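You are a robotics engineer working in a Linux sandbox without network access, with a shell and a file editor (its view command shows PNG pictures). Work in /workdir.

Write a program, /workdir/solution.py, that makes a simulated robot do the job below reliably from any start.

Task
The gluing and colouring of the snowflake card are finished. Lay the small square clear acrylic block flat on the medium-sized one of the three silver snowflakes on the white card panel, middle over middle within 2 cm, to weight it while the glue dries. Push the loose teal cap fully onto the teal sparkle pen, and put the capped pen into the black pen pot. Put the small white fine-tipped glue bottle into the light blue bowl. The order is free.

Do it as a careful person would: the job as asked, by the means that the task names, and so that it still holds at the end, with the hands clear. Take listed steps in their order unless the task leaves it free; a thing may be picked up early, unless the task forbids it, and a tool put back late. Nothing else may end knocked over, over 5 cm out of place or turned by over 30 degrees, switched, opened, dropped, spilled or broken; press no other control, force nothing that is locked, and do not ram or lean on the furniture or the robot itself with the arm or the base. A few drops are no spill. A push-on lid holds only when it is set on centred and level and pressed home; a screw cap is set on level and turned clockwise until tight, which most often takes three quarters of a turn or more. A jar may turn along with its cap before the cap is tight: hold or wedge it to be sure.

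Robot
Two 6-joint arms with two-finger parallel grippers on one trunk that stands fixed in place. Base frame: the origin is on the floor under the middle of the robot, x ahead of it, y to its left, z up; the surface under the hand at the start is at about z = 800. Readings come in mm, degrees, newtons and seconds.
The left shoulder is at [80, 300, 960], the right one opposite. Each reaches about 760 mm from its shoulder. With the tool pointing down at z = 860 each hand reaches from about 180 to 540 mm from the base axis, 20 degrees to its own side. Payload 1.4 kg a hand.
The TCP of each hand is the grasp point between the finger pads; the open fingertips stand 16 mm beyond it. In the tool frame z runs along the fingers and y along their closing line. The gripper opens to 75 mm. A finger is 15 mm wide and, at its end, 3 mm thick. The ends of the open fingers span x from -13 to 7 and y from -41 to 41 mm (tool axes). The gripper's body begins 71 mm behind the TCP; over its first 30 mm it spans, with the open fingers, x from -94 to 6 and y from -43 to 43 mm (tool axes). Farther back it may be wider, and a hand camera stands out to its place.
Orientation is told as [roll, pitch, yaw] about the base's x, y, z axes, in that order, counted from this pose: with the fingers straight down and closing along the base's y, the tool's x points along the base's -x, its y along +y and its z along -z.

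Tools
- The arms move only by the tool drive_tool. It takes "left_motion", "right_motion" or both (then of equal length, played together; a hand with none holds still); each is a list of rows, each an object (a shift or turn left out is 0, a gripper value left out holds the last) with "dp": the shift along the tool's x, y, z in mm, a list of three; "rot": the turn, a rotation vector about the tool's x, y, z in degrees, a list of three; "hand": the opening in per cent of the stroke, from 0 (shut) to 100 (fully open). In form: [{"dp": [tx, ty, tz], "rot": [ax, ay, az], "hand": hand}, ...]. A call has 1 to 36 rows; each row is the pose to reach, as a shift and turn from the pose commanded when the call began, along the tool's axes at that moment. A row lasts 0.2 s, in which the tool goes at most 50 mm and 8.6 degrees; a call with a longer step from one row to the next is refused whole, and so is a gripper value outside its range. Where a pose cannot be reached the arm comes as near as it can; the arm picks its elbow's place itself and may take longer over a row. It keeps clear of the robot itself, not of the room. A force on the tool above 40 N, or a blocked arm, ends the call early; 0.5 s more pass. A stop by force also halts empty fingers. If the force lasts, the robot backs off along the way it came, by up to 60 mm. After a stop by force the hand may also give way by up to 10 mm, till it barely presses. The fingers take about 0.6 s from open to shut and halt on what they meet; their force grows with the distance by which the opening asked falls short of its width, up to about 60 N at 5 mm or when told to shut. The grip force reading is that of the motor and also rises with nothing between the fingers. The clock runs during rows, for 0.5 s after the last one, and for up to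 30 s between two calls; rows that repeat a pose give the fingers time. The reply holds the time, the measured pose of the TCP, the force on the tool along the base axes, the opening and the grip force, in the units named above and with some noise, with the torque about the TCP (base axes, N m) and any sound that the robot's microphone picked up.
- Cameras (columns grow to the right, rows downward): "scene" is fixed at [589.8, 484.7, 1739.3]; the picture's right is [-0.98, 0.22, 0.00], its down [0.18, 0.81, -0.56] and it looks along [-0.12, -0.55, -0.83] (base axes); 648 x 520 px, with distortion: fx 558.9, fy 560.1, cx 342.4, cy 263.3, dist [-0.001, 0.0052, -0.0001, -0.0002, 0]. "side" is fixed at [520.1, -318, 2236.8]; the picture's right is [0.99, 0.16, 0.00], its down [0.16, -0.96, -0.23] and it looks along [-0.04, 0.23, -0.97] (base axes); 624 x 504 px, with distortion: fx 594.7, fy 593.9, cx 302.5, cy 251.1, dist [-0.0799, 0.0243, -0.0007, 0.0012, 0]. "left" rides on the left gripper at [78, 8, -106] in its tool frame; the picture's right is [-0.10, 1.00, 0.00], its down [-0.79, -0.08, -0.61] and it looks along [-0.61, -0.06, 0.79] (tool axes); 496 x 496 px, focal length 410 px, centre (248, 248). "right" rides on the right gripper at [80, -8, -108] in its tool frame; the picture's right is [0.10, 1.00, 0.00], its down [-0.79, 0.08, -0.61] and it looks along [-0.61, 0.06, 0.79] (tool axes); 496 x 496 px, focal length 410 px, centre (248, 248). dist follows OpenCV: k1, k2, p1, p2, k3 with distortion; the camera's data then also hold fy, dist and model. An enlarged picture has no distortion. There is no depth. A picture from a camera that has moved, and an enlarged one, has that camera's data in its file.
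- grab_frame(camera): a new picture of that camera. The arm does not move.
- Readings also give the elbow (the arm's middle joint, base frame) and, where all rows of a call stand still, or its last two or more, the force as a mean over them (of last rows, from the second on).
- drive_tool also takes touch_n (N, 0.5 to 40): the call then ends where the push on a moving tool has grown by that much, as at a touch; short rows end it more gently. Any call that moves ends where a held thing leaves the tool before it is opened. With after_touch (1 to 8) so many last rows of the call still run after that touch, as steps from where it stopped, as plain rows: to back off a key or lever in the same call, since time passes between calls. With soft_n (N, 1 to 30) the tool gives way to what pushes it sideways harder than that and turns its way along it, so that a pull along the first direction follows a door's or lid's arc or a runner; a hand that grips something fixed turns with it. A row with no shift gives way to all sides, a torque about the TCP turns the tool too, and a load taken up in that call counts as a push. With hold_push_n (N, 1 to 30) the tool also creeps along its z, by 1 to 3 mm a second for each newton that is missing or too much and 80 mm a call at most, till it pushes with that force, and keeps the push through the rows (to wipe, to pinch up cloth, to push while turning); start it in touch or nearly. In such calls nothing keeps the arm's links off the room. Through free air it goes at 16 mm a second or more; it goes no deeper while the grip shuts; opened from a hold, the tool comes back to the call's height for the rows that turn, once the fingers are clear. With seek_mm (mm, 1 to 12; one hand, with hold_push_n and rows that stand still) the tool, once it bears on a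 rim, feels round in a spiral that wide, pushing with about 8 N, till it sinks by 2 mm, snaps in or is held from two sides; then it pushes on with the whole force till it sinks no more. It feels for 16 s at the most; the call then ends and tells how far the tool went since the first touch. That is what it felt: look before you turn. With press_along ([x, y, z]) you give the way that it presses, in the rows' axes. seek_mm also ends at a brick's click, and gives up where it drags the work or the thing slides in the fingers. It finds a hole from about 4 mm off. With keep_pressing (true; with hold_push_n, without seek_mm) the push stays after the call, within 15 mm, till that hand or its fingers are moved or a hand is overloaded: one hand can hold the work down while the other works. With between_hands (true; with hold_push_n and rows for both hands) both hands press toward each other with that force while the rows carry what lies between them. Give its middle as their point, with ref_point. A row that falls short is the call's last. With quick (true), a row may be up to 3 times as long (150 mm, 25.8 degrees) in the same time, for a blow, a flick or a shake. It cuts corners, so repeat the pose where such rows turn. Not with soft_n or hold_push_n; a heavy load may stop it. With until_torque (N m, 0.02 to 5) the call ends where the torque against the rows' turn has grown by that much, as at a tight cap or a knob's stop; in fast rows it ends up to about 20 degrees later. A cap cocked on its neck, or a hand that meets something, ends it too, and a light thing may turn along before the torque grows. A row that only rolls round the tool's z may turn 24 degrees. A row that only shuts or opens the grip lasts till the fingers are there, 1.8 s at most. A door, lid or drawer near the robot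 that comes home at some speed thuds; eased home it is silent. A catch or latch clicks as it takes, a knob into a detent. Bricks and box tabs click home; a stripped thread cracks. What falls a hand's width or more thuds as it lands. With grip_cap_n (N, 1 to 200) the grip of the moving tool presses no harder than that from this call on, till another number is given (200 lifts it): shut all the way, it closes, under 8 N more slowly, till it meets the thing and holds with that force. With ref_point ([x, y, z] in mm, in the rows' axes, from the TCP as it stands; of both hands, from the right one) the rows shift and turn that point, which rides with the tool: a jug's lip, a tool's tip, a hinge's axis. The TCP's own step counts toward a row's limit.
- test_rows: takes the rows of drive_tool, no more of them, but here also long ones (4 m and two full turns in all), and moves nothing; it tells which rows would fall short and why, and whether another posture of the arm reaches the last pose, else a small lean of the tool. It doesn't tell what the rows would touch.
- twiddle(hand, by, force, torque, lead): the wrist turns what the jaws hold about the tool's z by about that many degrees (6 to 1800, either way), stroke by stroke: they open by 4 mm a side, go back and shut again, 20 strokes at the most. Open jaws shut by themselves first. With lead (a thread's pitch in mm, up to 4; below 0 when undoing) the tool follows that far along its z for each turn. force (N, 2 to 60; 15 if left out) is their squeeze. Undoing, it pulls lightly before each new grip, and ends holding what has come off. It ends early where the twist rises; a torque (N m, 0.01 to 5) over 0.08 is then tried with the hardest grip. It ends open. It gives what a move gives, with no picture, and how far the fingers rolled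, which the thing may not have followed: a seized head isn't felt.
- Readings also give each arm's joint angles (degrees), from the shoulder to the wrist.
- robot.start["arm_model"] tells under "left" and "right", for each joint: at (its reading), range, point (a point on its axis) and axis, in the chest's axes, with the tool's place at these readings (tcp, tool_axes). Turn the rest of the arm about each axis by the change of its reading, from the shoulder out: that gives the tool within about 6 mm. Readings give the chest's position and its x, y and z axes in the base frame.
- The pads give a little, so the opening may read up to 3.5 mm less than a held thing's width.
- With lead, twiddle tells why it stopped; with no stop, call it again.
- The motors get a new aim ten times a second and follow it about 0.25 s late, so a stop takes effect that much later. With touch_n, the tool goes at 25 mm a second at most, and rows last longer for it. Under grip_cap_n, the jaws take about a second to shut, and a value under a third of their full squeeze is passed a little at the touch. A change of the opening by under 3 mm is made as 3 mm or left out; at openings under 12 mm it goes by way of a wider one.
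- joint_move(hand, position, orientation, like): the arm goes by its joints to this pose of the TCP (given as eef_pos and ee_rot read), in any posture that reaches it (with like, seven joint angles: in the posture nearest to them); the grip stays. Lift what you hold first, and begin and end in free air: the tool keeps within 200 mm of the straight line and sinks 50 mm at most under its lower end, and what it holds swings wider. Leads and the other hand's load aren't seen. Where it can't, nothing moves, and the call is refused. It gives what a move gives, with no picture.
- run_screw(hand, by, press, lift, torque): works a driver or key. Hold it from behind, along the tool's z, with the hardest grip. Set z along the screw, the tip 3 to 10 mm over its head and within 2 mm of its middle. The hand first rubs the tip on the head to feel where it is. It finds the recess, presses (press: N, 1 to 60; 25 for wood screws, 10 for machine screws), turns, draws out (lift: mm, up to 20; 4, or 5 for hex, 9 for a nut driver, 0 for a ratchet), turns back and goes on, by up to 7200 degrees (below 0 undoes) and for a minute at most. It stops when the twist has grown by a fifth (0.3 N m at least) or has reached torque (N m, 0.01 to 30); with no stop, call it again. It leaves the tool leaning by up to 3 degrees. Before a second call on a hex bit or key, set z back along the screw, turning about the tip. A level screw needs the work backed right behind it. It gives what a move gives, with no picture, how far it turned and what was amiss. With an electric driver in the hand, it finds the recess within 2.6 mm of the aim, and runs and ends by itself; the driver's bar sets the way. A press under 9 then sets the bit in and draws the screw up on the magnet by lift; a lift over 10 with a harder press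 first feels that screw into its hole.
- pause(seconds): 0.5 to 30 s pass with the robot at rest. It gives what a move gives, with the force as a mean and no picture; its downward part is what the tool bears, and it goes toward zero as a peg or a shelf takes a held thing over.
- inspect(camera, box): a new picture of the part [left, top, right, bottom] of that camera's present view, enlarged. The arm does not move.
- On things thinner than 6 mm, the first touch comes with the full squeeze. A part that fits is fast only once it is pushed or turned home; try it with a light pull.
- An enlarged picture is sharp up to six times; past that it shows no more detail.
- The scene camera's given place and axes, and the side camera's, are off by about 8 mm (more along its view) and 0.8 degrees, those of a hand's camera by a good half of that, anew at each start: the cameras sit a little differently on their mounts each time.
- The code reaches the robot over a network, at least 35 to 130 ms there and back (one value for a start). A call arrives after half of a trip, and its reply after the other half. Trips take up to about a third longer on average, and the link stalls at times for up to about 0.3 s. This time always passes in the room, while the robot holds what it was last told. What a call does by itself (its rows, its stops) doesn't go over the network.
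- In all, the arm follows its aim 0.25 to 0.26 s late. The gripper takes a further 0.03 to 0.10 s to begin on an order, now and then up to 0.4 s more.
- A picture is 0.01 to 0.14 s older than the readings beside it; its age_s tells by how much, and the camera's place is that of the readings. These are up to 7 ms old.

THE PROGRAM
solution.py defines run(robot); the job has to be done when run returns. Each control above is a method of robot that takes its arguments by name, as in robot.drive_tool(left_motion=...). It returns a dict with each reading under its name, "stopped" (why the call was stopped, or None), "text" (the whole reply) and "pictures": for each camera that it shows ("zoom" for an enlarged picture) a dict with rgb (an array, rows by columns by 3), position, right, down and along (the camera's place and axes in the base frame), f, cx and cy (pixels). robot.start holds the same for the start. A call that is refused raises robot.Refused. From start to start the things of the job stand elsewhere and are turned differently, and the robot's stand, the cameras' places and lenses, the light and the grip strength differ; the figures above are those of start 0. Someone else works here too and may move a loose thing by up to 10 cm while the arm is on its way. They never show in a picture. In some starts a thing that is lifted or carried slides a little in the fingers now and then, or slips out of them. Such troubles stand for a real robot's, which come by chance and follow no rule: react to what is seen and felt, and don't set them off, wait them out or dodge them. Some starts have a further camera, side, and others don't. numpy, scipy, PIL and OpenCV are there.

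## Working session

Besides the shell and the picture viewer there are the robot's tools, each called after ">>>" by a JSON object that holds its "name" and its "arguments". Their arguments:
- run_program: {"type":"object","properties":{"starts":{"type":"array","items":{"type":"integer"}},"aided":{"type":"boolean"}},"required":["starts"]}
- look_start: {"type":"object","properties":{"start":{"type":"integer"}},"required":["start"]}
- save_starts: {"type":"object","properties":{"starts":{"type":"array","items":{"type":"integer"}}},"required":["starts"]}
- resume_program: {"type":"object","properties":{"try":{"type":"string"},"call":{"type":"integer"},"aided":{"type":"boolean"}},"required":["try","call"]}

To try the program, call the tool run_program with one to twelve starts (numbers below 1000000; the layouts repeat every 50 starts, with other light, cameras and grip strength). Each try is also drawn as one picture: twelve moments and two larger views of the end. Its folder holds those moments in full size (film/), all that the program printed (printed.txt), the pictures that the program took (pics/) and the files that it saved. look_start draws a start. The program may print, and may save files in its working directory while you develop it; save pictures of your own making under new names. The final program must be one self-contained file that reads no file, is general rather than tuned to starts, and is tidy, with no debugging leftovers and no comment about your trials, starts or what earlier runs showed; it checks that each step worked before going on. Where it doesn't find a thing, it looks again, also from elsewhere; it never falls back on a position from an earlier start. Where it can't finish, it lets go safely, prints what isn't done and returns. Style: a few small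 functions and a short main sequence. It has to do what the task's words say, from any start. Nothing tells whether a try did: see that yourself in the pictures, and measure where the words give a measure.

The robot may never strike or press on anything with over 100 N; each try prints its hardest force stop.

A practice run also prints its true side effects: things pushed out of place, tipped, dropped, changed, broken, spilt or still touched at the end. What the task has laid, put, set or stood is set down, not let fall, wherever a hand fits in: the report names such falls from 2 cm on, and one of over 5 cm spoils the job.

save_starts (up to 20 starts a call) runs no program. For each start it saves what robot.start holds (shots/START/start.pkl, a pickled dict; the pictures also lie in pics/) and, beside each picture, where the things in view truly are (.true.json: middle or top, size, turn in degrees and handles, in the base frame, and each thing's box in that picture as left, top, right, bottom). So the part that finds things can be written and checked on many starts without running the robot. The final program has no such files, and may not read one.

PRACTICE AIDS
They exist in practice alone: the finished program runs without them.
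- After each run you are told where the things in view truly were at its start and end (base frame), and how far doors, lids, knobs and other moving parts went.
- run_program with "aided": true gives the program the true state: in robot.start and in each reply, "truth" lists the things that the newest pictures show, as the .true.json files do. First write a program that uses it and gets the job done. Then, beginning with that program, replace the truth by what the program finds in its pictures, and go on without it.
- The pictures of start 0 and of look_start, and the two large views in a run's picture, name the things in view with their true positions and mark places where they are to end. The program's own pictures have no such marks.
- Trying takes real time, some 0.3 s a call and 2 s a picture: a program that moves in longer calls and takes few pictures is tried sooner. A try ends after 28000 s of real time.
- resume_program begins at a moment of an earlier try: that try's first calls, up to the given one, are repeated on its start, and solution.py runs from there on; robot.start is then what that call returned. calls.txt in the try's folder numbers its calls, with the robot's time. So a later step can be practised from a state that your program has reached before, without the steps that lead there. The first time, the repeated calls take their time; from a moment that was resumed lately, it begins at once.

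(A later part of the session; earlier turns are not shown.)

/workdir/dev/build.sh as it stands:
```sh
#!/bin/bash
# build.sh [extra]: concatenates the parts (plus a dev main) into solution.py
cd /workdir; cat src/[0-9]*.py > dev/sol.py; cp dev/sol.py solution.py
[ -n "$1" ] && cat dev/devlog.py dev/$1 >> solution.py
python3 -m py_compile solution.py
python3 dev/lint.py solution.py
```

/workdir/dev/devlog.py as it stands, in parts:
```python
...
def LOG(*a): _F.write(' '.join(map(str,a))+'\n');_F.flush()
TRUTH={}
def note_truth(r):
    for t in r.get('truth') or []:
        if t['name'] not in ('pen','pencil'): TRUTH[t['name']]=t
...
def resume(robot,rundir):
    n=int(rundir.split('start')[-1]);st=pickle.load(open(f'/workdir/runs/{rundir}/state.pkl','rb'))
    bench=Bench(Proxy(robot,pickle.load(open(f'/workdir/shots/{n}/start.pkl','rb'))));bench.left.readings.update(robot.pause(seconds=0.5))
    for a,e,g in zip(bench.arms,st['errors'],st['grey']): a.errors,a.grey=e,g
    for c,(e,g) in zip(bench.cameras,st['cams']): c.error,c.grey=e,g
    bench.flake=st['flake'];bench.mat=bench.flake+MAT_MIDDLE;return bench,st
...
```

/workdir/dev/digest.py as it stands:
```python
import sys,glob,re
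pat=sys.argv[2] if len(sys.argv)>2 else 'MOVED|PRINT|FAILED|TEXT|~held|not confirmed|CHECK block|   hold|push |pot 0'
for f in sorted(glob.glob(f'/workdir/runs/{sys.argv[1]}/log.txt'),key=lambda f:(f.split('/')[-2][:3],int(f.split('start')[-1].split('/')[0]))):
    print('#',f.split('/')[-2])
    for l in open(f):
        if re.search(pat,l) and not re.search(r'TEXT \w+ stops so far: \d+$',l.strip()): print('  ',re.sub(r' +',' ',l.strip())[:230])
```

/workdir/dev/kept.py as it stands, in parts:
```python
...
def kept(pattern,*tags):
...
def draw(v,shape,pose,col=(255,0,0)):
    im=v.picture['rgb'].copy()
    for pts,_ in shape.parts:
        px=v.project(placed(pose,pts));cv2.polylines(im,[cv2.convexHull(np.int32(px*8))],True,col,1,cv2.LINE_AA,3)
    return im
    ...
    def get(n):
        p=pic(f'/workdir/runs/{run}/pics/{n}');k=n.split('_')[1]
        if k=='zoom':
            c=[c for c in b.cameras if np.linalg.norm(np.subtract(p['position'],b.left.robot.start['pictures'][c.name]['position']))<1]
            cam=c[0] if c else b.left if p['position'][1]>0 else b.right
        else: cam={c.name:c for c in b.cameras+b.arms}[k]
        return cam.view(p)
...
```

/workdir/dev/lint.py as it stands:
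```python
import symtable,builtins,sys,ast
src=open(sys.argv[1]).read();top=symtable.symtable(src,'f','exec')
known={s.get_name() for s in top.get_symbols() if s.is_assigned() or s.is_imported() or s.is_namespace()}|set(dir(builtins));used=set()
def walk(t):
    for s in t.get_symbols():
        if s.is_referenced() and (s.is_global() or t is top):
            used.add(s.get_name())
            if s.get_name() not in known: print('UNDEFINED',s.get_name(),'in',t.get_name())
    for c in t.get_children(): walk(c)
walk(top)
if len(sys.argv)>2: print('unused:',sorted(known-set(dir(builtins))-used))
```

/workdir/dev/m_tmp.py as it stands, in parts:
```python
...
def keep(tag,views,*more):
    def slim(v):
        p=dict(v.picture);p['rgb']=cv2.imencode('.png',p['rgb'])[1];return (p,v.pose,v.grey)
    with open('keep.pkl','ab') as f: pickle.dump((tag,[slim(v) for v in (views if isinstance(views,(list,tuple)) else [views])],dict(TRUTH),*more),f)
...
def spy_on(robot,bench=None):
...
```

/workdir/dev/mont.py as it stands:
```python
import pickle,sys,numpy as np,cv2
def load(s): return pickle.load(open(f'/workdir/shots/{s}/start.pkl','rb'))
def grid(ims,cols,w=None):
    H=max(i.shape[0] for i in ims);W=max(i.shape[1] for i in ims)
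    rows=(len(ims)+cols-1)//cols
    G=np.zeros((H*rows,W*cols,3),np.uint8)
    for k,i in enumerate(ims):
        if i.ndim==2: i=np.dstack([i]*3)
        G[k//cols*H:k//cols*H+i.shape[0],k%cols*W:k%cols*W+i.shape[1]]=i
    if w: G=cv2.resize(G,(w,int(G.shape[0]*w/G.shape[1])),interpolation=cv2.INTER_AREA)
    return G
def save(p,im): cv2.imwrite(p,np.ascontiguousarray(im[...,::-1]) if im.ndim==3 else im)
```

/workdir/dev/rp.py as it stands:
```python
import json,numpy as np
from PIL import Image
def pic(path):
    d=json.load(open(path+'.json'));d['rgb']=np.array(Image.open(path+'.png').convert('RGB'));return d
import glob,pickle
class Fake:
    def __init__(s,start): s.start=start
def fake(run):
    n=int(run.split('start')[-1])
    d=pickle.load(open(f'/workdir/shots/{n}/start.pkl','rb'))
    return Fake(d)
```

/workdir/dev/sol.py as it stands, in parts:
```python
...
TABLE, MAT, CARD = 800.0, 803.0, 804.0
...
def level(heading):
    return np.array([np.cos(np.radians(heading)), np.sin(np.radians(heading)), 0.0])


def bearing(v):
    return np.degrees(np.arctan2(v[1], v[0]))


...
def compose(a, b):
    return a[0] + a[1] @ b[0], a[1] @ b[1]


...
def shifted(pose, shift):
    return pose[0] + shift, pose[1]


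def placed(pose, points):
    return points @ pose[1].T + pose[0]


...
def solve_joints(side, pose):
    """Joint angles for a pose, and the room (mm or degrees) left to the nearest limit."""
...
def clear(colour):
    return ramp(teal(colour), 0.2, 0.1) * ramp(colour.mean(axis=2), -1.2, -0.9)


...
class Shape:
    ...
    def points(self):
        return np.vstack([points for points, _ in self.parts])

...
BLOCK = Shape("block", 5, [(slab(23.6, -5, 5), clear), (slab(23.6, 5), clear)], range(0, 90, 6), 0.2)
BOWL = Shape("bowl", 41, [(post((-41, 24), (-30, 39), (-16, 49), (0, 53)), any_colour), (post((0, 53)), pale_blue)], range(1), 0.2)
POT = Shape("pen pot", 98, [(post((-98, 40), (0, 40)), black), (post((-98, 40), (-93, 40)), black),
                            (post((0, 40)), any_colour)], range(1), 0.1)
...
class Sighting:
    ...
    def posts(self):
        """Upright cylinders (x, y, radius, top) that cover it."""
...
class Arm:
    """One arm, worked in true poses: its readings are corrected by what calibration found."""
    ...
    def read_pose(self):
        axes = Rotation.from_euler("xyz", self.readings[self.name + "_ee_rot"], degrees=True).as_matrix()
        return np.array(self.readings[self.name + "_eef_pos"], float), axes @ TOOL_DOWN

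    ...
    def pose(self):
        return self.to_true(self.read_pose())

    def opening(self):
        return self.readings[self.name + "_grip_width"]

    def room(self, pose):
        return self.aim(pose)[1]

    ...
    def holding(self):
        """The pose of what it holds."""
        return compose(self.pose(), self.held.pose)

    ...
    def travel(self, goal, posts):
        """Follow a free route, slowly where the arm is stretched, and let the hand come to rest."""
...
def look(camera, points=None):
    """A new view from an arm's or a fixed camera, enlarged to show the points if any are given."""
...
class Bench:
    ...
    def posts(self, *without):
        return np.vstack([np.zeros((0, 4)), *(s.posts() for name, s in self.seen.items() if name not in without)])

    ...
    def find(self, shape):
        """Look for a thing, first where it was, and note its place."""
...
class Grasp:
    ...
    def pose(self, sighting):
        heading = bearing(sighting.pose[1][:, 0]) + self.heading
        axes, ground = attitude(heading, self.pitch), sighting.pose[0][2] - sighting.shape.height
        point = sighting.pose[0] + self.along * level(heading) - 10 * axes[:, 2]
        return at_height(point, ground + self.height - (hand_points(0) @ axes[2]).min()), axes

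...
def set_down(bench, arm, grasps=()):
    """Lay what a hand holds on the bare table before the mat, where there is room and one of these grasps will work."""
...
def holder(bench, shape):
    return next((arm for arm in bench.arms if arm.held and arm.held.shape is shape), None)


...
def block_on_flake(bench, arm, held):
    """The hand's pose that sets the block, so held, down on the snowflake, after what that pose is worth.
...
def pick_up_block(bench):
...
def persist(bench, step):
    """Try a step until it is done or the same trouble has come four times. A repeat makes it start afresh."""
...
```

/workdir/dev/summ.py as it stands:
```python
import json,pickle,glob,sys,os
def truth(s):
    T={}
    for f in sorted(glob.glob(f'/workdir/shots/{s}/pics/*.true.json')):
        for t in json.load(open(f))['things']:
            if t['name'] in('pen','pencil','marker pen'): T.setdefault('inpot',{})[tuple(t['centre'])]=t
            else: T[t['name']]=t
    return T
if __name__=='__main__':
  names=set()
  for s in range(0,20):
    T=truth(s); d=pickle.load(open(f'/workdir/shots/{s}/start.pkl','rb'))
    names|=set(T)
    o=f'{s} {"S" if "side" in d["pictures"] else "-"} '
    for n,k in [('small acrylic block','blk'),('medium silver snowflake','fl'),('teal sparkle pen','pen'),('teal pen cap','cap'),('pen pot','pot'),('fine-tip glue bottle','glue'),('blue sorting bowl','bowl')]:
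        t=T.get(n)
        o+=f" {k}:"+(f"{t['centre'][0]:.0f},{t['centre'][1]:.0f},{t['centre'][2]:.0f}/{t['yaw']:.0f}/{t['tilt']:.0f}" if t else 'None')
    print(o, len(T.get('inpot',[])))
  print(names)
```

View /workdir/v/a.png

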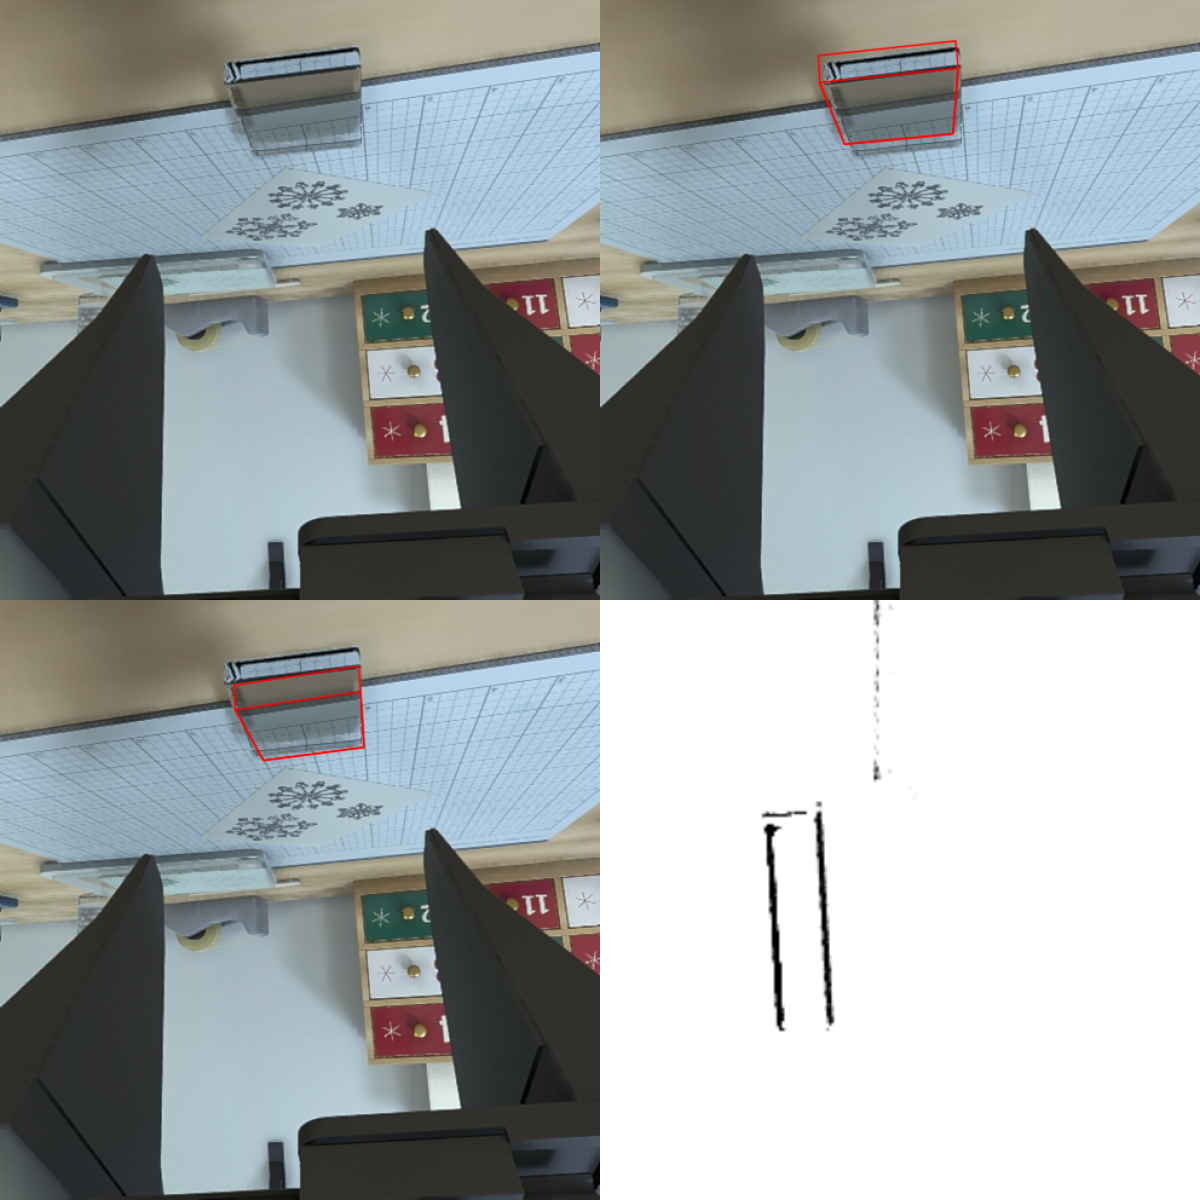

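View /workdir/v/last.png

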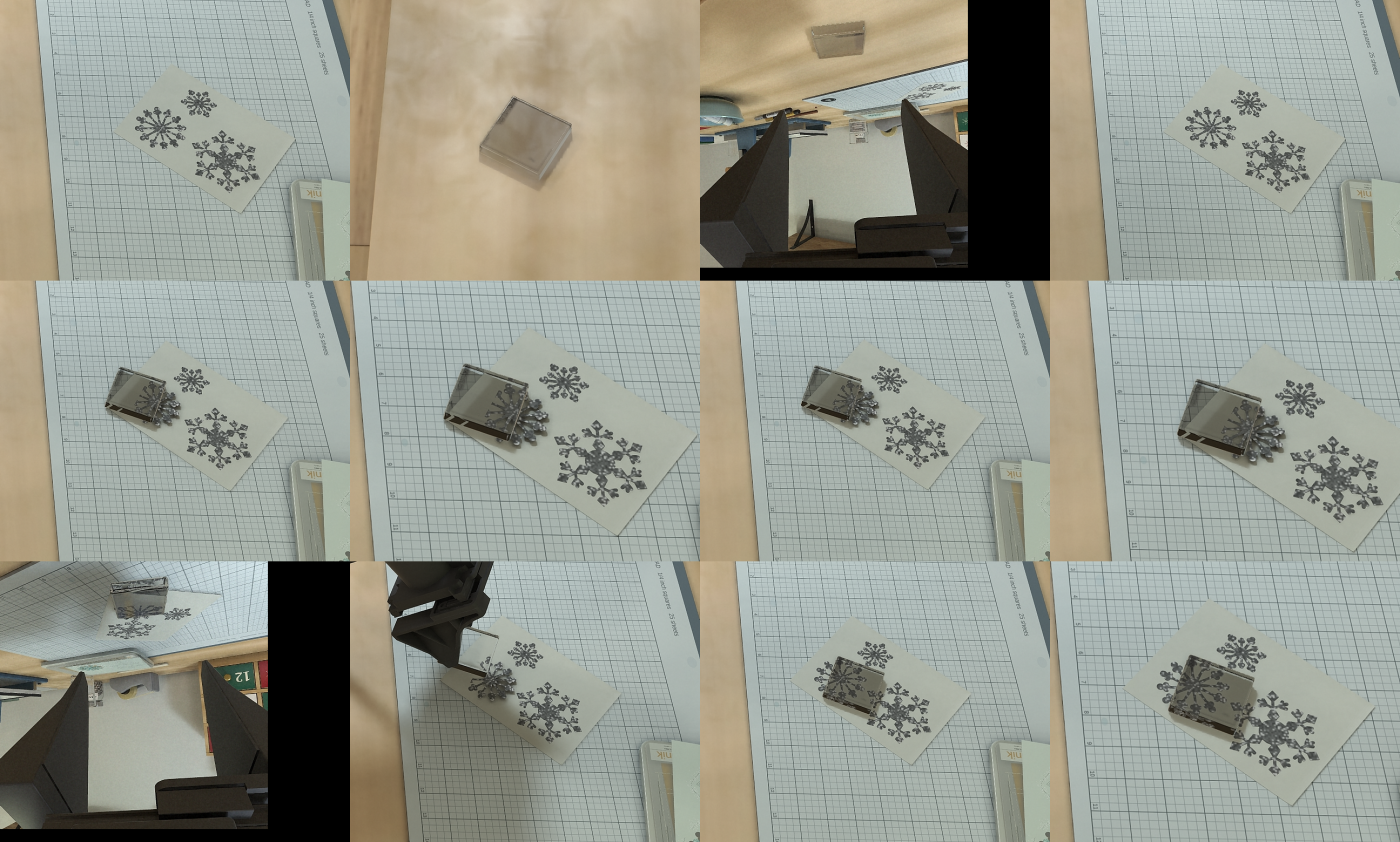

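View /workdir/runs/039_start50/film/10_401s.png

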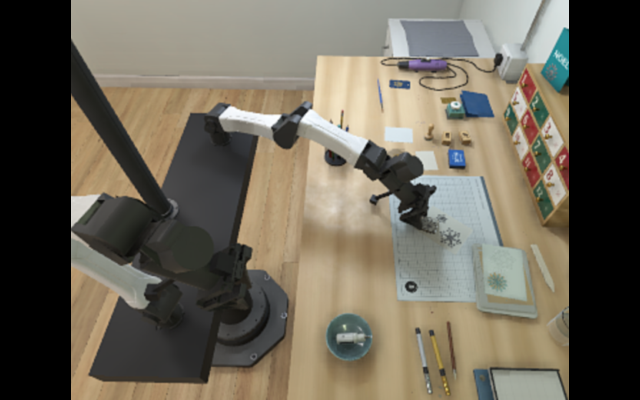

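```bash
cd /workdir/dev && cat > m_blk.py <<'E'
def block_log(bench):
    G=globals();rb=bench.left.robot
    def tr(tag,arm):
        TRUTH.clear();note_truth(rb.grab_frame(camera='scene'));b,f=TRUTH.get('small acrylic block'),TRUTH.get('medium silver snowflake')
        h=level(bearing(arm.pose()[1][:,2]));A=np.array([h,np.cross(Z,h),Z]);low=placed(arm.holding(),BLOCK.points())[:,2].min() if arm.held else 0
        LOG('  BLK',tag,'est',A@((arm.holding()[0] if arm.held else arm.pose()[0])-bench.flake),'low',round(low-CARD,1),'true',b and (A@(np.array(b['centre'])-bench.flake),b['tilt'],b['foot_top_z'][0]-CARD),'flake',f and (A@(np.array(f['centre'])-bench.flake),f['tilt']),
            'F',A@arm.readings[arm.name+'_force'],'q',solve_joints(arm.side,arm.read_pose())[0].round(),'pitch',round(np.degrees(np.arcsin(-arm.pose()[1][2,2])),1))
    st=Arm.step
    def step(s,goal,speed=60):
        st(s,goal,speed)
        if s.held and s.held.shape is BLOCK and np.linalg.norm(s.holding()[0]-bench.flake)<60: tr(f'step{speed}',s)
    Arm.step=step
    lg=G['let_go']
    def let_go(arm,*a,**k):
        blk=arm.held.shape is BLOCK
        if blk:
            p=block_on_flake(bench,arm,arm.held.pose)[1];c=compose(p,arm.held.pose)
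            LOG('  BLK plan',arm.name,'short',round(np.linalg.norm((c[0]-bench.flake)[:2]),1),'z',round(c[0][2]-809,1),'tilt',round(np.degrees(np.arccos(c[1][2,2])),1),'pitch',round(np.degrees(np.arcsin(-p[1][2,2])),1),'room',round(arm.room(p),1),'shift',arm.errors[21:])
        lg(arm,*a,**k)
        if blk: tr('after',arm)
    G['let_go']=let_go
E
(cat m_g.py m_blk.py; cat <<'E'
def run(robot):
    try:
        bench,st=resume(robot,'039_start50');bench=spy_on(bench.left.robot,bench);block_log(bench)
        for s in (POT,BOWL): bench.find(s)
        LOG(persist(bench,lay_block_on_flake))
    except Exception: LOG('CRASH',traceback.format_exc()[-900:])
E
) > m_tmp.py && sed -i 's|n=int(rundir.split(.start.)\[-1\]);st=pickle.load(open(f./workdir/runs/{rundir}/state.pkl.,.rb.))|n=int(rundir.split("start")[-1]);st=pickle.load(open(f"/workdir/runs/{rundir}/state.pkl","rb"))|' devlog.py && ./build.sh m_tmp.py; ls /workdir/shots | tr '\n' ' '
```

```text
UNDEFINED tweak in run
0 1 10 11 12 13 14 15 16 17 18 19 2 20 21 22 23 24 25 26 27 28 29 3 30 31 32 33 34 35 36 37 38 39 4 5 6 7 8 9 
```

>>> {"name": "save_starts", "arguments": {"starts": [50]}}

```text
shots/50: start.pkl, pics/000_scene.true.json, pics/000_right.true.json, pics/000_left.true.json, pics/000_side.true.json
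```

>>> {"name": "resume_program", "arguments": {"try": "039_start50", "call": 264, "aided": true}}

```text
start 50: the program ran to its end; ended at 418 s after 48 calls; force stops 0; side effects: none; picture: runs/041_start50/film.png
truly, at the start (base frame, mm): small acrylic block middle [452.0, -39.0, 805.0], turned -28.0 degrees; medium silver snowflake middle [727.0, 3.0, 804.0], turned -88.0 degrees; teal sparkle pen middle [495.0, 99.0, 806.0], turned -90.0 degrees; pen pot middle [446.0, 280.0, 849.0], turned 5.0 degrees; fine-tip glue bottle middle [575.0, -120.0, 812.0], turned -90.0 degrees; blue sorting bowl middle [487.0, -332.0, 821.0], turned 37.0 degrees; pen middle [430.0, 304.0, 875.0], turned -59.0 degrees; marker pen middle [429.0, 281.0, 871.0], turned 112.0 degrees; pencil middle [433.0, 251.0, 889.0], turned 67.0 degrees; pencil middle [459.0, 309.0, 889.0], turned -114.0 degrees; pen middle [463.0, 257.0, 875.0], turned 125.0 degrees; pen middle [474.0, 282.0, 875.0], turned -173.0 degrees; silver sparkle pen middle [664.0, -368.0, 806.0], turned 95.0 degrees; glue nozzle middle [615.0, -120.0, 812.0], turned -90.0 degrees; silver pen cap middle [669.0, -424.0, 806.0], turned 95.0 degrees; teal pen cap middle [560.0, 130.0, 820.0], turned -90.0 degrees
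truly, at the end (base frame, mm): small acrylic block middle [725.0, 2.0, 809.0], turned -24.0 degrees; medium silver snowflake middle [727.0, 2.0, 804.0], turned -88.0 degrees; teal sparkle pen middle [453.0, 275.0, 873.0], turned -12.0 degrees; pen pot middle [446.0, 280.0, 849.0], turned 5.0 degrees; fine-tip glue bottle middle [489.0, -334.0, 828.0], turned -90.0 degrees; blue sorting bowl middle [487.0, -332.0, 821.0], turned 37.0 degrees; teal pen cap middle [453.0, 275.0, 929.0], turned -102.0 degrees; pen middle [430.0, 304.0, 875.0], turned -59.0 degrees; pencil middle [433.0, 251.0, 889.0], turned 67.0 degrees; pencil middle [459.0, 309.0, 889.0], turned -114.0 degrees; marker pen middle [429.0, 281.0, 871.0], turned 112.0 degrees; pen middle [463.0, 257.0, 875.0], turned 125.0 degrees; pen middle [474.0, 282.0, 875.0], turned -173.0 degrees; glue nozzle middle [527.0, -334.0, 840.0], turned -90.0 degrees
```

```bash
cd /workdir && python3 dev/digest.py '040_*' 'BLK|MOVED|PRINT|CRASH|TEXT|CHECK block|grip|confirm'
```

```text
(no output)
```

```bash
cd /workdir && python3 dev/digest.py '041_*' 'BLK|MOVED|PRINT|CRASH|TEXT|CHECK block|grip|confirm|best_gr'
```

```text
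# 041_start50
   370s best_grasp block@[453.9 -39.3 805. ]/62:0.48 -> left h270 p42 a-20 cpu0.3
   confirm block 0.52 [-0.3 -1.6 0. ]
   grip left 47.0 26.9 [430.8 -28.1 817.4] [0.3, -1.4, 0.3]
   BLK step60 est [-23.1 0.4 46.9] low 39.4 true (array([-23.2, -2.9, 48. ]), 6, 40.0) flake (array([-1.1, -0.9, 0. ]), 0) F [-0.4 -0.5 -0.2] q [24. 62. 51. 10. 89. 1.] pitch 35.7
   BLK step40 est [-11.3 0.4 28.2] low 20.6 true (array([-11.5, -2.2, 29. ]), 6, 22.0) flake (array([-1.1, -0.9, 0. ]), 0) F [-9.2 0.1 0.1] q [24. 68. 44. 10. 89. 1.] pitch 35.5
   BLK step40 est [-2.8 0.5 17.4] low 9.8 true (array([-2.6, -2.6, 18. ]), 6, 11.0) flake (array([-1.1, -0.9, 0. ]), 0) F [-13.3 -0.1 -0.4] q [24. 73. 36. 14. 89. 1.] pitch 35.6
   BLK step30 est [-2.4 0.3 9.2] low 1.8 true (array([-2.6, -2.6, 9. ]), 6, 1.0) flake (array([-1.1, -0.9, 0. ]), 0) F [ 6.5 -0.6 -1.2] q [24. 74. 36. 12. 89. 1.] pitch 35.6
   BLK step30 est [-2.3 0.3 7.8] low 0.3 true (array([-2.6, -2.6, 8. ]), 6, 0.0) flake (array([-0.7, -1.8, 0. ]), 0) F [ 8.9 -1.2 -1. ] q [24. 74. 36. 12. 89. 1.] pitch 35.6
   BLK plan left short 3.0 z 5.3 tilt 6.0 pitch 35.6 room 3.4 shift [ 9.2 -4. -2.6]
   BLK after est [-49.7 -0.4 53.4] low -804.0 true (array([-2.6, -2.6, 5. ]), 0, 0.0) flake (array([-0.7, -1.8, 0. ]), 0) F [ 9.4 0.4 -1. ] q [24. 63. 51. 9. 89. 1.] pitch 35.7
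   CHECK block 0.48 seen [-1.5 -0.1 5. ] true [-2. 0. 5.]
```

```bash
cd /workdir/dev && (cat m_g.py m_blk.py; cat <<'E'
def snap(bench,arm,tag):
    TRUTH.clear();pts=placed(arm.holding(),BLOCK.points()*2)
    vs=[look(arm)]+[look(c,pts) for c in bench.cameras];b=TRUTH.get('small acrylic block')
    h=level(bearing(arm.pose()[1][:,2]));A=np.array([h,np.cross(Z,h),Z]);H=arm.holding()
    keep('blockhold',vs,H,arm.pose(),arm.held.pose)
    LOG('  HOLD',tag,f"{bench.left.readings['time']:.0f}s",b and (A@(np.array(b['centre'])-H[0]),b['tilt']),'est tilt',round(np.degrees(np.arccos(H[1][2,2]))),'open',arm.opening())
def cycle(bench):
    arm=holder(bench,BLOCK) or pick_up_block(bench);snap(bench,arm,'lifted')
    pose=block_on_flake(bench,arm,arm.held.pose)[1];back = 35 * Z - 20 * level(bearing(pose[1][:, 2]))
    arm.travel(shifted(pose, back), bench.posts());snap(bench,arm,'there')
    set_down(bench,arm)
def run(robot):
    try:
        bench=spy_on(robot);persist(bench,get_ready)
        for i in range(5): persist(bench,cycle)
    except Exception: LOG('CRASH',traceback.format_exc()[-900:])
E
) > m_tmp.py && ./build.sh m_tmp.py; grep -l "left the tool" /workdir/runs/*/log.txt | tr '\n' ' '
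```

```text
UNDEFINED tweak in run
/workdir/runs/024_start3/log.txt /workdir/runs/030_start14/log.txt /workdir/runs/033_start33/log.txt /workdir/runs/036_start23/log.txt /workdir/runs/039_start32/log.txt 
```

>>> {"name": "run_program", "arguments": {"starts": [23,32,50,34], "aided": true}}

```text
start 23: the program ran to its end; ended at 411 s after 289 calls; force stops 0; side effects: none; picture: runs/042_start23/film.png
truly, at the start (base frame, mm): small acrylic block middle [496.0, 95.0, 805.0], turned 100.0 degrees; medium silver snowflake middle [677.0, 53.0, 804.0], turned -88.0 degrees; teal sparkle pen middle [445.0, 149.0, 806.0], turned -90.0 degrees; pen pot middle [477.0, 382.0, 849.0], turned 26.0 degrees; fine-tip glue bottle middle [525.0, -70.0, 812.0], turned -90.0 degrees; blue sorting bowl middle [377.0, -157.0, 821.0], turned -167.0 degrees; marker pen middle [461.0, 377.0, 871.0], turned 132.0 degrees; pencil middle [475.0, 350.0, 889.0], turned 88.0 degrees; pen middle [454.0, 399.0, 875.0], turned -38.0 degrees; pen middle [501.0, 367.0, 875.0], turned 146.0 degrees; pencil middle [479.0, 414.0, 889.0], turned -93.0 degrees; pen middle [503.0, 393.0, 875.0], turned -152.0 degrees; silver sparkle pen middle [614.0, -318.0, 806.0], turned 95.0 degrees; silver pen cap middle [619.0, -374.0, 806.0], turned 95.0 degrees; teal pen cap middle [510.0, 180.0, 820.0], turned -90.0 degrees; gold sparkle pen middle [651.0, -322.0, 806.0], turned 98.0 degrees
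truly, at the end (base frame, mm): small acrylic block middle [403.0, -1.0, 805.0], turned 80.0 degrees; medium silver snowflake middle [677.0, 53.0, 804.0], turned -88.0 degrees; teal sparkle pen middle [445.0, 149.0, 806.0], turned -90.0 degrees; pen pot middle [477.0, 382.0, 849.0], turned 26.0 degrees; fine-tip glue bottle middle [525.0, -70.0, 812.0], turned -90.0 degrees; blue sorting bowl middle [377.0, -157.0, 821.0], turned -167.0 degrees; pencil middle [475.0, 350.0, 889.0], turned 88.0 degrees; pen middle [454.0, 399.0, 875.0], turned -38.0 degrees; marker pen middle [461.0, 377.0, 871.0], turned 132.0 degrees; pencil middle [479.0, 414.0, 889.0], turned -93.0 degrees; pen middle [501.0, 367.0, 875.0], turned 146.0 degrees; pen middle [503.0, 393.0, 875.0], turned -152.0 degrees; teal pen cap middle [510.0, 180.0, 820.0], turned -90.0 degrees; large acrylic block middle [605.0, 325.0, 806.0], turned -82.0 degrees; silver sparkle pen middle [614.0, -318.0, 806.0], turned 95.0 degrees; silver pen cap middle [619.0, -374.0, 806.0], turned 95.0 degrees

start 32: the program ran to its end; ended at 436 s after 323 calls; force stops 0; side effects: none; picture: runs/042_start32/film.png
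truly, at the start (base frame, mm): small acrylic block middle [468.0, -52.0, 805.0], turned 95.0 degrees; medium silver snowflake middle [727.0, 3.0, 804.0], turned -88.0 degrees; teal sparkle pen middle [495.0, 99.0, 806.0], turned -90.0 degrees; pen pot middle [508.0, 311.0, 849.0], turned -89.0 degrees; fine-tip glue bottle middle [575.0, -120.0, 812.0], turned -90.0 degrees; blue sorting bowl middle [473.0, -324.0, 821.0], turned 3.0 degrees; pencil middle [480.0, 326.0, 889.0], turned -27.0 degrees; pen middle [484.0, 295.0, 875.0], turned 31.0 degrees; pen middle [508.0, 283.0, 875.0], turned 93.0 degrees; marker pen middle [510.0, 328.0, 871.0], turned 18.0 degrees; pen middle [532.0, 325.0, 875.0], turned -153.0 degrees; pencil middle [536.0, 296.0, 889.0], turned 152.0 degrees; silver sparkle pen middle [664.0, -368.0, 806.0], turned 95.0 degrees; glue nozzle middle [615.0, -120.0, 812.0], turned -90.0 degrees; silver pen cap middle [669.0, -424.0, 806.0], turned 95.0 degrees; teal pen cap middle [560.0, 130.0, 820.0], turned -90.0 degrees
truly, at the end (base frame, mm): small acrylic block middle [467.0, -34.0, 805.0], turned 99.0 degrees; medium silver snowflake middle [727.0, 3.0, 804.0], turned -88.0 degrees; teal sparkle pen middle [495.0, 99.0, 806.0], turned -90.0 degrees; pen pot middle [508.0, 311.0, 849.0], turned -89.0 degrees; fine-tip glue bottle middle [575.0, -120.0, 812.0], turned -90.0 degrees; blue sorting bowl middle [473.0, -324.0, 821.0], turned 3.0 degrees; pencil middle [480.0, 326.0, 889.0], turned -27.0 degrees; pen middle [484.0, 295.0, 875.0], turned 31.0 degrees; pen middle [508.0, 283.0, 875.0], turned 93.0 degrees; marker pen middle [510.0, 328.0, 871.0], turned 18.0 degrees; pencil middle [536.0, 296.0, 889.0], turned 152.0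 degrees; pen middle [532.0, 325.0, 875.0], turned -153.0 degrees; teal pen cap middle [560.0, 130.0, 820.0], turned -90.0 degrees

start 50: the program ran to its end; ended at 865 s after 726 calls; force stops 0; side effects: none; picture: runs/042_start50/film.png
truly, at the start (base frame, mm): small acrylic block middle [452.0, -39.0, 805.0], turned -28.0 degrees; medium silver snowflake middle [727.0, 3.0, 804.0], turned -88.0 degrees; teal sparkle pen middle [495.0, 99.0, 806.0], turned -90.0 degrees; pen pot middle [446.0, 280.0, 849.0], turned 5.0 degrees; fine-tip glue bottle middle [575.0, -120.0, 812.0], turned -90.0 degrees; blue sorting bowl middle [487.0, -332.0, 821.0], turned 37.0 degrees; pen middle [430.0, 304.0, 875.0], turned -59.0 degrees; marker pen middle [429.0, 281.0, 871.0], turned 112.0 degrees; pencil middle [433.0, 251.0, 889.0], turned 67.0 degrees; pencil middle [459.0, 309.0, 889.0], turned -114.0 degrees; pen middle [463.0, 257.0, 875.0], turned 125.0 degrees; pen middle [474.0, 282.0, 875.0], turned -173.0 degrees; silver sparkle pen middle [664.0, -368.0, 806.0], turned 95.0 degrees; glue nozzle middle [615.0, -120.0, 812.0], turned -90.0 degrees; silver pen cap middle [669.0, -424.0, 806.0], turned 95.0 degrees; teal pen cap middle [560.0, 130.0, 820.0], turned -90.0 degrees
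truly, at the end (base frame, mm): small acrylic block middle [510.0, -68.0, 824.0], turned 95.0 degrees; medium silver snowflake middle [726.0, 2.0, 804.0], turned -88.0 degrees; teal sparkle pen middle [495.0, 99.0, 806.0], turned -90.0 degrees; pen pot middle [446.0, 280.0, 849.0], turned 5.0 degrees; fine-tip glue bottle middle [575.0, -120.0, 812.0], turned -90.0 degrees; blue sorting bowl middle [487.0, -332.0, 821.0], turned 37.0 degrees; pen middle [430.0, 304.0, 875.0], turned -59.0 degrees; pencil middle [433.0, 251.0, 889.0], turned 67.0 degrees; pencil middle [459.0, 309.0, 889.0], turned -114.0 degrees; marker pen middle [429.0, 281.0, 871.0], turned 112.0 degrees; pen middle [463.0, 257.0, 875.0], turned 125.0 degrees; pen middle [474.0, 282.0, 875.0], turned -173.0 degrees; teal pen cap middle [560.0, 130.0, 820.0], turned -90.0 degrees

start 34: the program ran to its end; ended at 427 s after 296 calls; force stops 0; side effects: none; picture: runs/042_start34/film.png
truly, at the start (base frame, mm): small acrylic block middle [469.0, -6.0, 805.0], turned -131.0 degrees; medium silver snowflake middle [627.0, 53.0, 804.0], turned -88.0 degrees; teal sparkle pen middle [395.0, 149.0, 806.0], turned -90.0 degrees; pen pot middle [393.0, 289.0, 849.0], turned 154.0 degrees; fine-tip glue bottle middle [475.0, -70.0, 812.0], turned -90.0 degrees; blue sorting bowl middle [441.0, -226.0, 821.0], turned -95.0 degrees; pencil middle [419.0, 307.0, 889.0], turned -144.0 degrees; large acrylic block middle [555.0, 325.0, 806.0], turned -82.0 degrees; marker pen middle [407.0, 280.0, 871.0], turned -99.0 degrees; pen middle [390.0, 318.0, 875.0], turned -86.0 degrees; pen middle [394.0, 261.0, 875.0], turned 90.0 degrees; pen middle [368.0, 302.0, 875.0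], turned -24.0 degrees; teal pen cap middle [460.0, 180.0, 820.0], turned -90.0 degrees; pencil middle [367.0, 271.0, 889.0], turned 35.0 degrees; cream note card middle [655.0, 325.0, 800.0], turned -87.0 degrees; white background card middle [570.0, 450.0, 800.0], turned -94.0 degrees
truly, at the end (base frame, mm): small acrylic block middle [355.0, -3.0, 805.0], turned -101.0 degrees; medium silver snowflake middle [627.0, 53.0, 804.0], turned -88.0 degrees; teal sparkle pen middle [395.0, 149.0, 806.0], turned -90.0 degrees; pen pot middle [393.0, 289.0, 849.0], turned 154.0 degrees; fine-tip glue bottle middle [475.0, -70.0, 812.0], turned -90.0 degrees; blue sorting bowl middle [441.0, -226.0, 821.0], turned -95.0 degrees; pencil middle [367.0, 271.0, 889.0], turned 35.0 degrees; pen middle [368.0, 302.0, 875.0], turned -24.0 degrees; pen middle [390.0, 318.0, 875.0], turned -86.0 degrees; pencil middle [419.0, 307.0, 889.0], turned -144.0 degrees; pen middle [394.0, 261.0, 875.0], turned 90.0 degrees; marker pen middle [407.0, 280.0, 871.0], turned -99.0 degrees; teal pen cap middle [460.0, 180.0, 820.0], turned -90.0 degrees; large acrylic block middle [555.0, 325.0, 806.0], turned -82.0 degrees; silver sparkle pen middle [564.0, -318.0, 806.0], turned 95.0 degrees; silver pen cap middle [569.0, -374.0, 806.0], turned 95.0 degrees
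```

```bash
cd /workdir && python3 dev/digest.py '042_*' 'HOLD|PRINT|CRASH|TEXT|lift' | grep -v "joint 4 at" | cut -c1-150
```

```text
# 042_start23
   185s lift block@[496. 95.6 805. ]/11:0.63 left h0 p46 a0 -> left cpu0.3
   HOLD lifted 185s (array([ 0.3, -3.7, -0.2]), 0) est tilt 0 open 46.8
   HOLD there 191s (array([ 1.2, -4.3, -1.3]), 1) est tilt 1 open 46.8
   233s lift block@[402.6 -0.2 805. ]/80:0.70 left h270 p46 a0 -> left cpu0.3
   HOLD lifted 233s (array([-0.4, -1. , -1. ]), 0) est tilt 0 open 46.8
   HOLD there 242s (array([ 1.1, -4.8, -0.6]), 1) est tilt 0 open 46.8
   284s lift block@[403.7 0.4 805. ]/81:0.66 left h270 p46 a0 -> left cpu0.4
   HOLD lifted 284s (array([-0. , -0.7, -9.1]), 1) est tilt 0 open 46.8
   HOLD there 293s (array([ 0.6, -4.3, -9.5]), 2) est tilt 1 open 46.8
   334s lift block@[410.2 -1.5 805. ]/80:0.64 left h270 p46 a0 -> left cpu0.3
   HOLD lifted 334s (array([-1.6, -2.3, -0.6]), 0) est tilt 1 open 46.8
   HOLD there 343s (array([ 0.9, -4.4, -0.8]), 0) est tilt 0 open 46.8
   383s lift block@[401.8 1.4 805. ]/80:0.65 left h270 p46 a0 -> left cpu0.3
   HOLD lifted 383s (array([-0.7, -0.5, -1.3]), 0) est tilt 0 open 46.8
   HOLD there 391s (array([ 0.5, -4.1, -0.6]), 0) est tilt 0 open 46.8
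# 042_start32
   191s lift block@[469.3 -53. 805. ]/5:0.35 left h0 p42 a-20 -> left cpu0.3
   HOLD lifted 191s (array([-5.2, -0.1, -0.8]), 2) est tilt 2 open 46.9
   HOLD there 201s (array([-4.9, -1.3, 0. ]), 5) est tilt 6 open 46.9
   244s lift block@[470.2 -36.9 805. ]/10:0.36 left h0 p42 a-20 -> left cpu0.3
   HOLD lifted 244s (array([-6. , -0.9, -0.8]), 1) est tilt 1 open 47.0
   HOLD there 254s (array([-5.7, -2.2, 0.2]), 5) est tilt 6 open 47.0
   298s lift block@[468.6 -32.5 805. ]/9:0.37 left h0 p42 a-20 -> left cpu0.3
   HOLD lifted 298s (array([-3.8, -0.6, -1. ]), 1) est tilt 1 open 47.0
   HOLD there 307s (array([-3.7, -2.6, -0.8]), 6) est tilt 6 open 47.0
   351s lift block@[470.4 -32.7 805. ]/11:0.37 left h0 p42 a-20 -> left cpu0.3
   HOLD lifted 351s (array([-5.4, -0.3, -1.1]), 1) est tilt 1 open 47.0
   HOLD there 360s (array([-5.4, -2.8, 0.2]), 6) est tilt 6 open 47.0
   403s lift block@[468.4 -34.7 805. ]/10:0.39 left h0 p42 a-20 -> left cpu0.3
   HOLD lifted 403s (array([-5.6, -1.5, -0.4]), 2) est tilt 2 open 47.0
   HOLD there 412s (array([-4.4, -3.5, 0.8]), 6) est tilt 6 open 47.0
# 042_start34
   193s lift block@[441.4 36.9 805. ]/44:0.52 left h270 p52 a0 -> left cpu0.7
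   HOLD lifted 193s (array([-0.4, 1. , -1.1]), 0) est tilt 0 open 47.1
   HOLD there 198s (array([ 0.4, -0.9, -1.4]), 0) est tilt 0 open 47.1
   243s lift block@[356.1 1.6 805. ]/79:0.45 left h180 p52 a0 -> left cpu0.7
   HOLD lifted 243s (array([ 0.4, 0.3, -0.6]), 0) est tilt 0 open 47.1
   HOLD there 250s (array([ 0.5, -1. , 0.1]), 1) est tilt 0 open 47.1
   295s lift block@[355.4 0.3 805. ]/79:0.45 left h180 p52 a0 -> left cpu0.8
   HOLD lifted 295s (array([ 0.3, -0.2, -1. ]), 0) est tilt 0 open 47.1
   HOLD there 302s (array([ 0.4, -1.1, -0. ]), 0) est tilt 0 open 47.1
   346s lift block@[353.2 1.8 805. ]/79:0.45 left h180 p52 a0 -> left cpu0.7
   HOLD lifted 346s (array([-1.3, 0.9, -1.4]), 0) est tilt 0 open 47.1
   HOLD there 353s (array([-1.1, -1. , -0.7]), 0) est tilt 0 open 47.1
   398s lift block@[353.7 1.7 805. ]/80:0.56 left h180 p52 a0 -> left cpu0.8
   HOLD lifted 398s (array([ 0.4, -0.1, -4. ]), 3) est tilt 0 open 46.8
   HOLD there 405s (array([ 0.3, -0.4, -3.9]), 3) est tilt 0 open 46.8
# 042_start50
   183s lift block@[454.2 -39.1 805. ]/62:0.53 left h270 p42 a-20 -> left cpu0.7
   HOLD lifted 183s (array([-3. , -0.2, -1. ]), 0) est tilt 0 open 47.0
   HOLD there 190s (array([-1.6, -2.9, 1.1]), 6) est tilt 6 open 47.0
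   235s lift block@[467.8 -27. 805. ]/30:0.34 left h0 p42 a-20 -> left cpu0.4
   HOLD lifted 235s (array([-15.9, 2.3, -35.3]), 1) est tilt 1 open 48.5
   TEXT left stopped in row 1 (left hand): the held thing left the tool; the commanded pose is now the measured one
   236s PRINT Setback: left hand: stopped in row 1 (left hand): the held thing left the tool; the commanded pose is now the measured one.
   273s lift block@[457.4 -31. 805. ]/110:0.29 left h270 p42 a-20 -> left cpu0.5
   HOLD lifted 273s (array([ -8.6, 2.1, -21.1]), 40) est tilt 1 open 47.0
   HOLD there 281s (array([ -7.9, -3.1, -21.6]), 34) est tilt 6 open 47.0
   328s lift block@[471.6 -23.3 805. ]/25:0.33 left h0 p42 a-20 -> left cpu0.5
   HOLD lifted 328s (array([-0.7, 0.9, -1.3]), 1) est tilt 1 open 47.0
   HOLD there 335s (array([-1.4, -3.8, 2.1]), 6) est tilt 6 open 47.0
   378s PRINT Setback: the left hand misses the block.
   413s lift block@[428.7 23.2 805. ]/13:0.35 left h0 p42 a-20 -> left cpu0.5
   HOLD lifted 413s (array([-2.7, 1.2, -0.9]), 0) est tilt 0 open 47.0
   TEXT left stopped in row 9 (left hand): the held thing left the tool; the commanded pose is now the measured one
   417s PRINT Setback: left hand: stopped in row 9 (left hand): the held thing left the tool; the commanded pose is now the measured one.
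   450s PRINT Setback: the right hand misses the block.
   472s PRINT Setback: the block is no longer where it was seen.
   503s PRINT Setback: the right hand misses the block.
   528s PRINT Setback: the block is no longer where it was seen.
   562s PRINT Setback: the right hand misses the block.
   584s PRINT Setback: the block is no longer where it was seen.
   613s PRINT Setback: the right hand misses the block.
   639s PRINT Setback: the block is no longer where it was seen.
   669s PRINT Setback: the right hand misses the block.
   701s PRINT Setback: the left hand misses the block.
   735s PRINT Setback: the right hand misses the block.
   762s PRINT Setback: the block is no longer where it was seen.
   796s PRINT Setback: the right hand misses the block.
   818s PRINT Setback: the block is no longer where it was seen.
   849s PRINT Setback: the right hand misses the block.
```

```bash
cd /workdir/dev && cat > k42.py <<'E'
from kept import *
D=list(kept('042_*','blockhold'));ims=[]
for i,(run,tag,vs,T,H,tool,held) in enumerate(D):
    b=T.get('small acrylic block');d=np.array(b['centre'])-H[0]
    if (run,i) and (abs(d[2])>8 or i in (1,11)) and i%1==0:
        print(i,run,d,b['tilt'])
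        ims+=[draw(v,BLOCK,H)[150:390,128:368] if k==0 else draw(v,BLOCK,H) for k,v in enumerate(vs[:2])]
ims=[cv2.resize(im,(400,400)) for im in ims]
save('/workdir/v/a.png',grid(ims,4,1600))
E
timeout 100 python3 k42.py
```

```text
1 042_start23 [-0.5 -4.5 -1.3] 1
4 042_start23 [-0.1 -0.7 -9.1] 1
5 042_start23 [-1.  -4.2 -9.5] 2
11 042_start32 [-5.   0.9  0. ] 5
32 042_start50 [-14.8  -6.3 -35.3] 1
33 042_start50 [ -8.8  -1.  -21.1] 40
34 042_start50 [ -8.5   0.3 -21.6] 34
```

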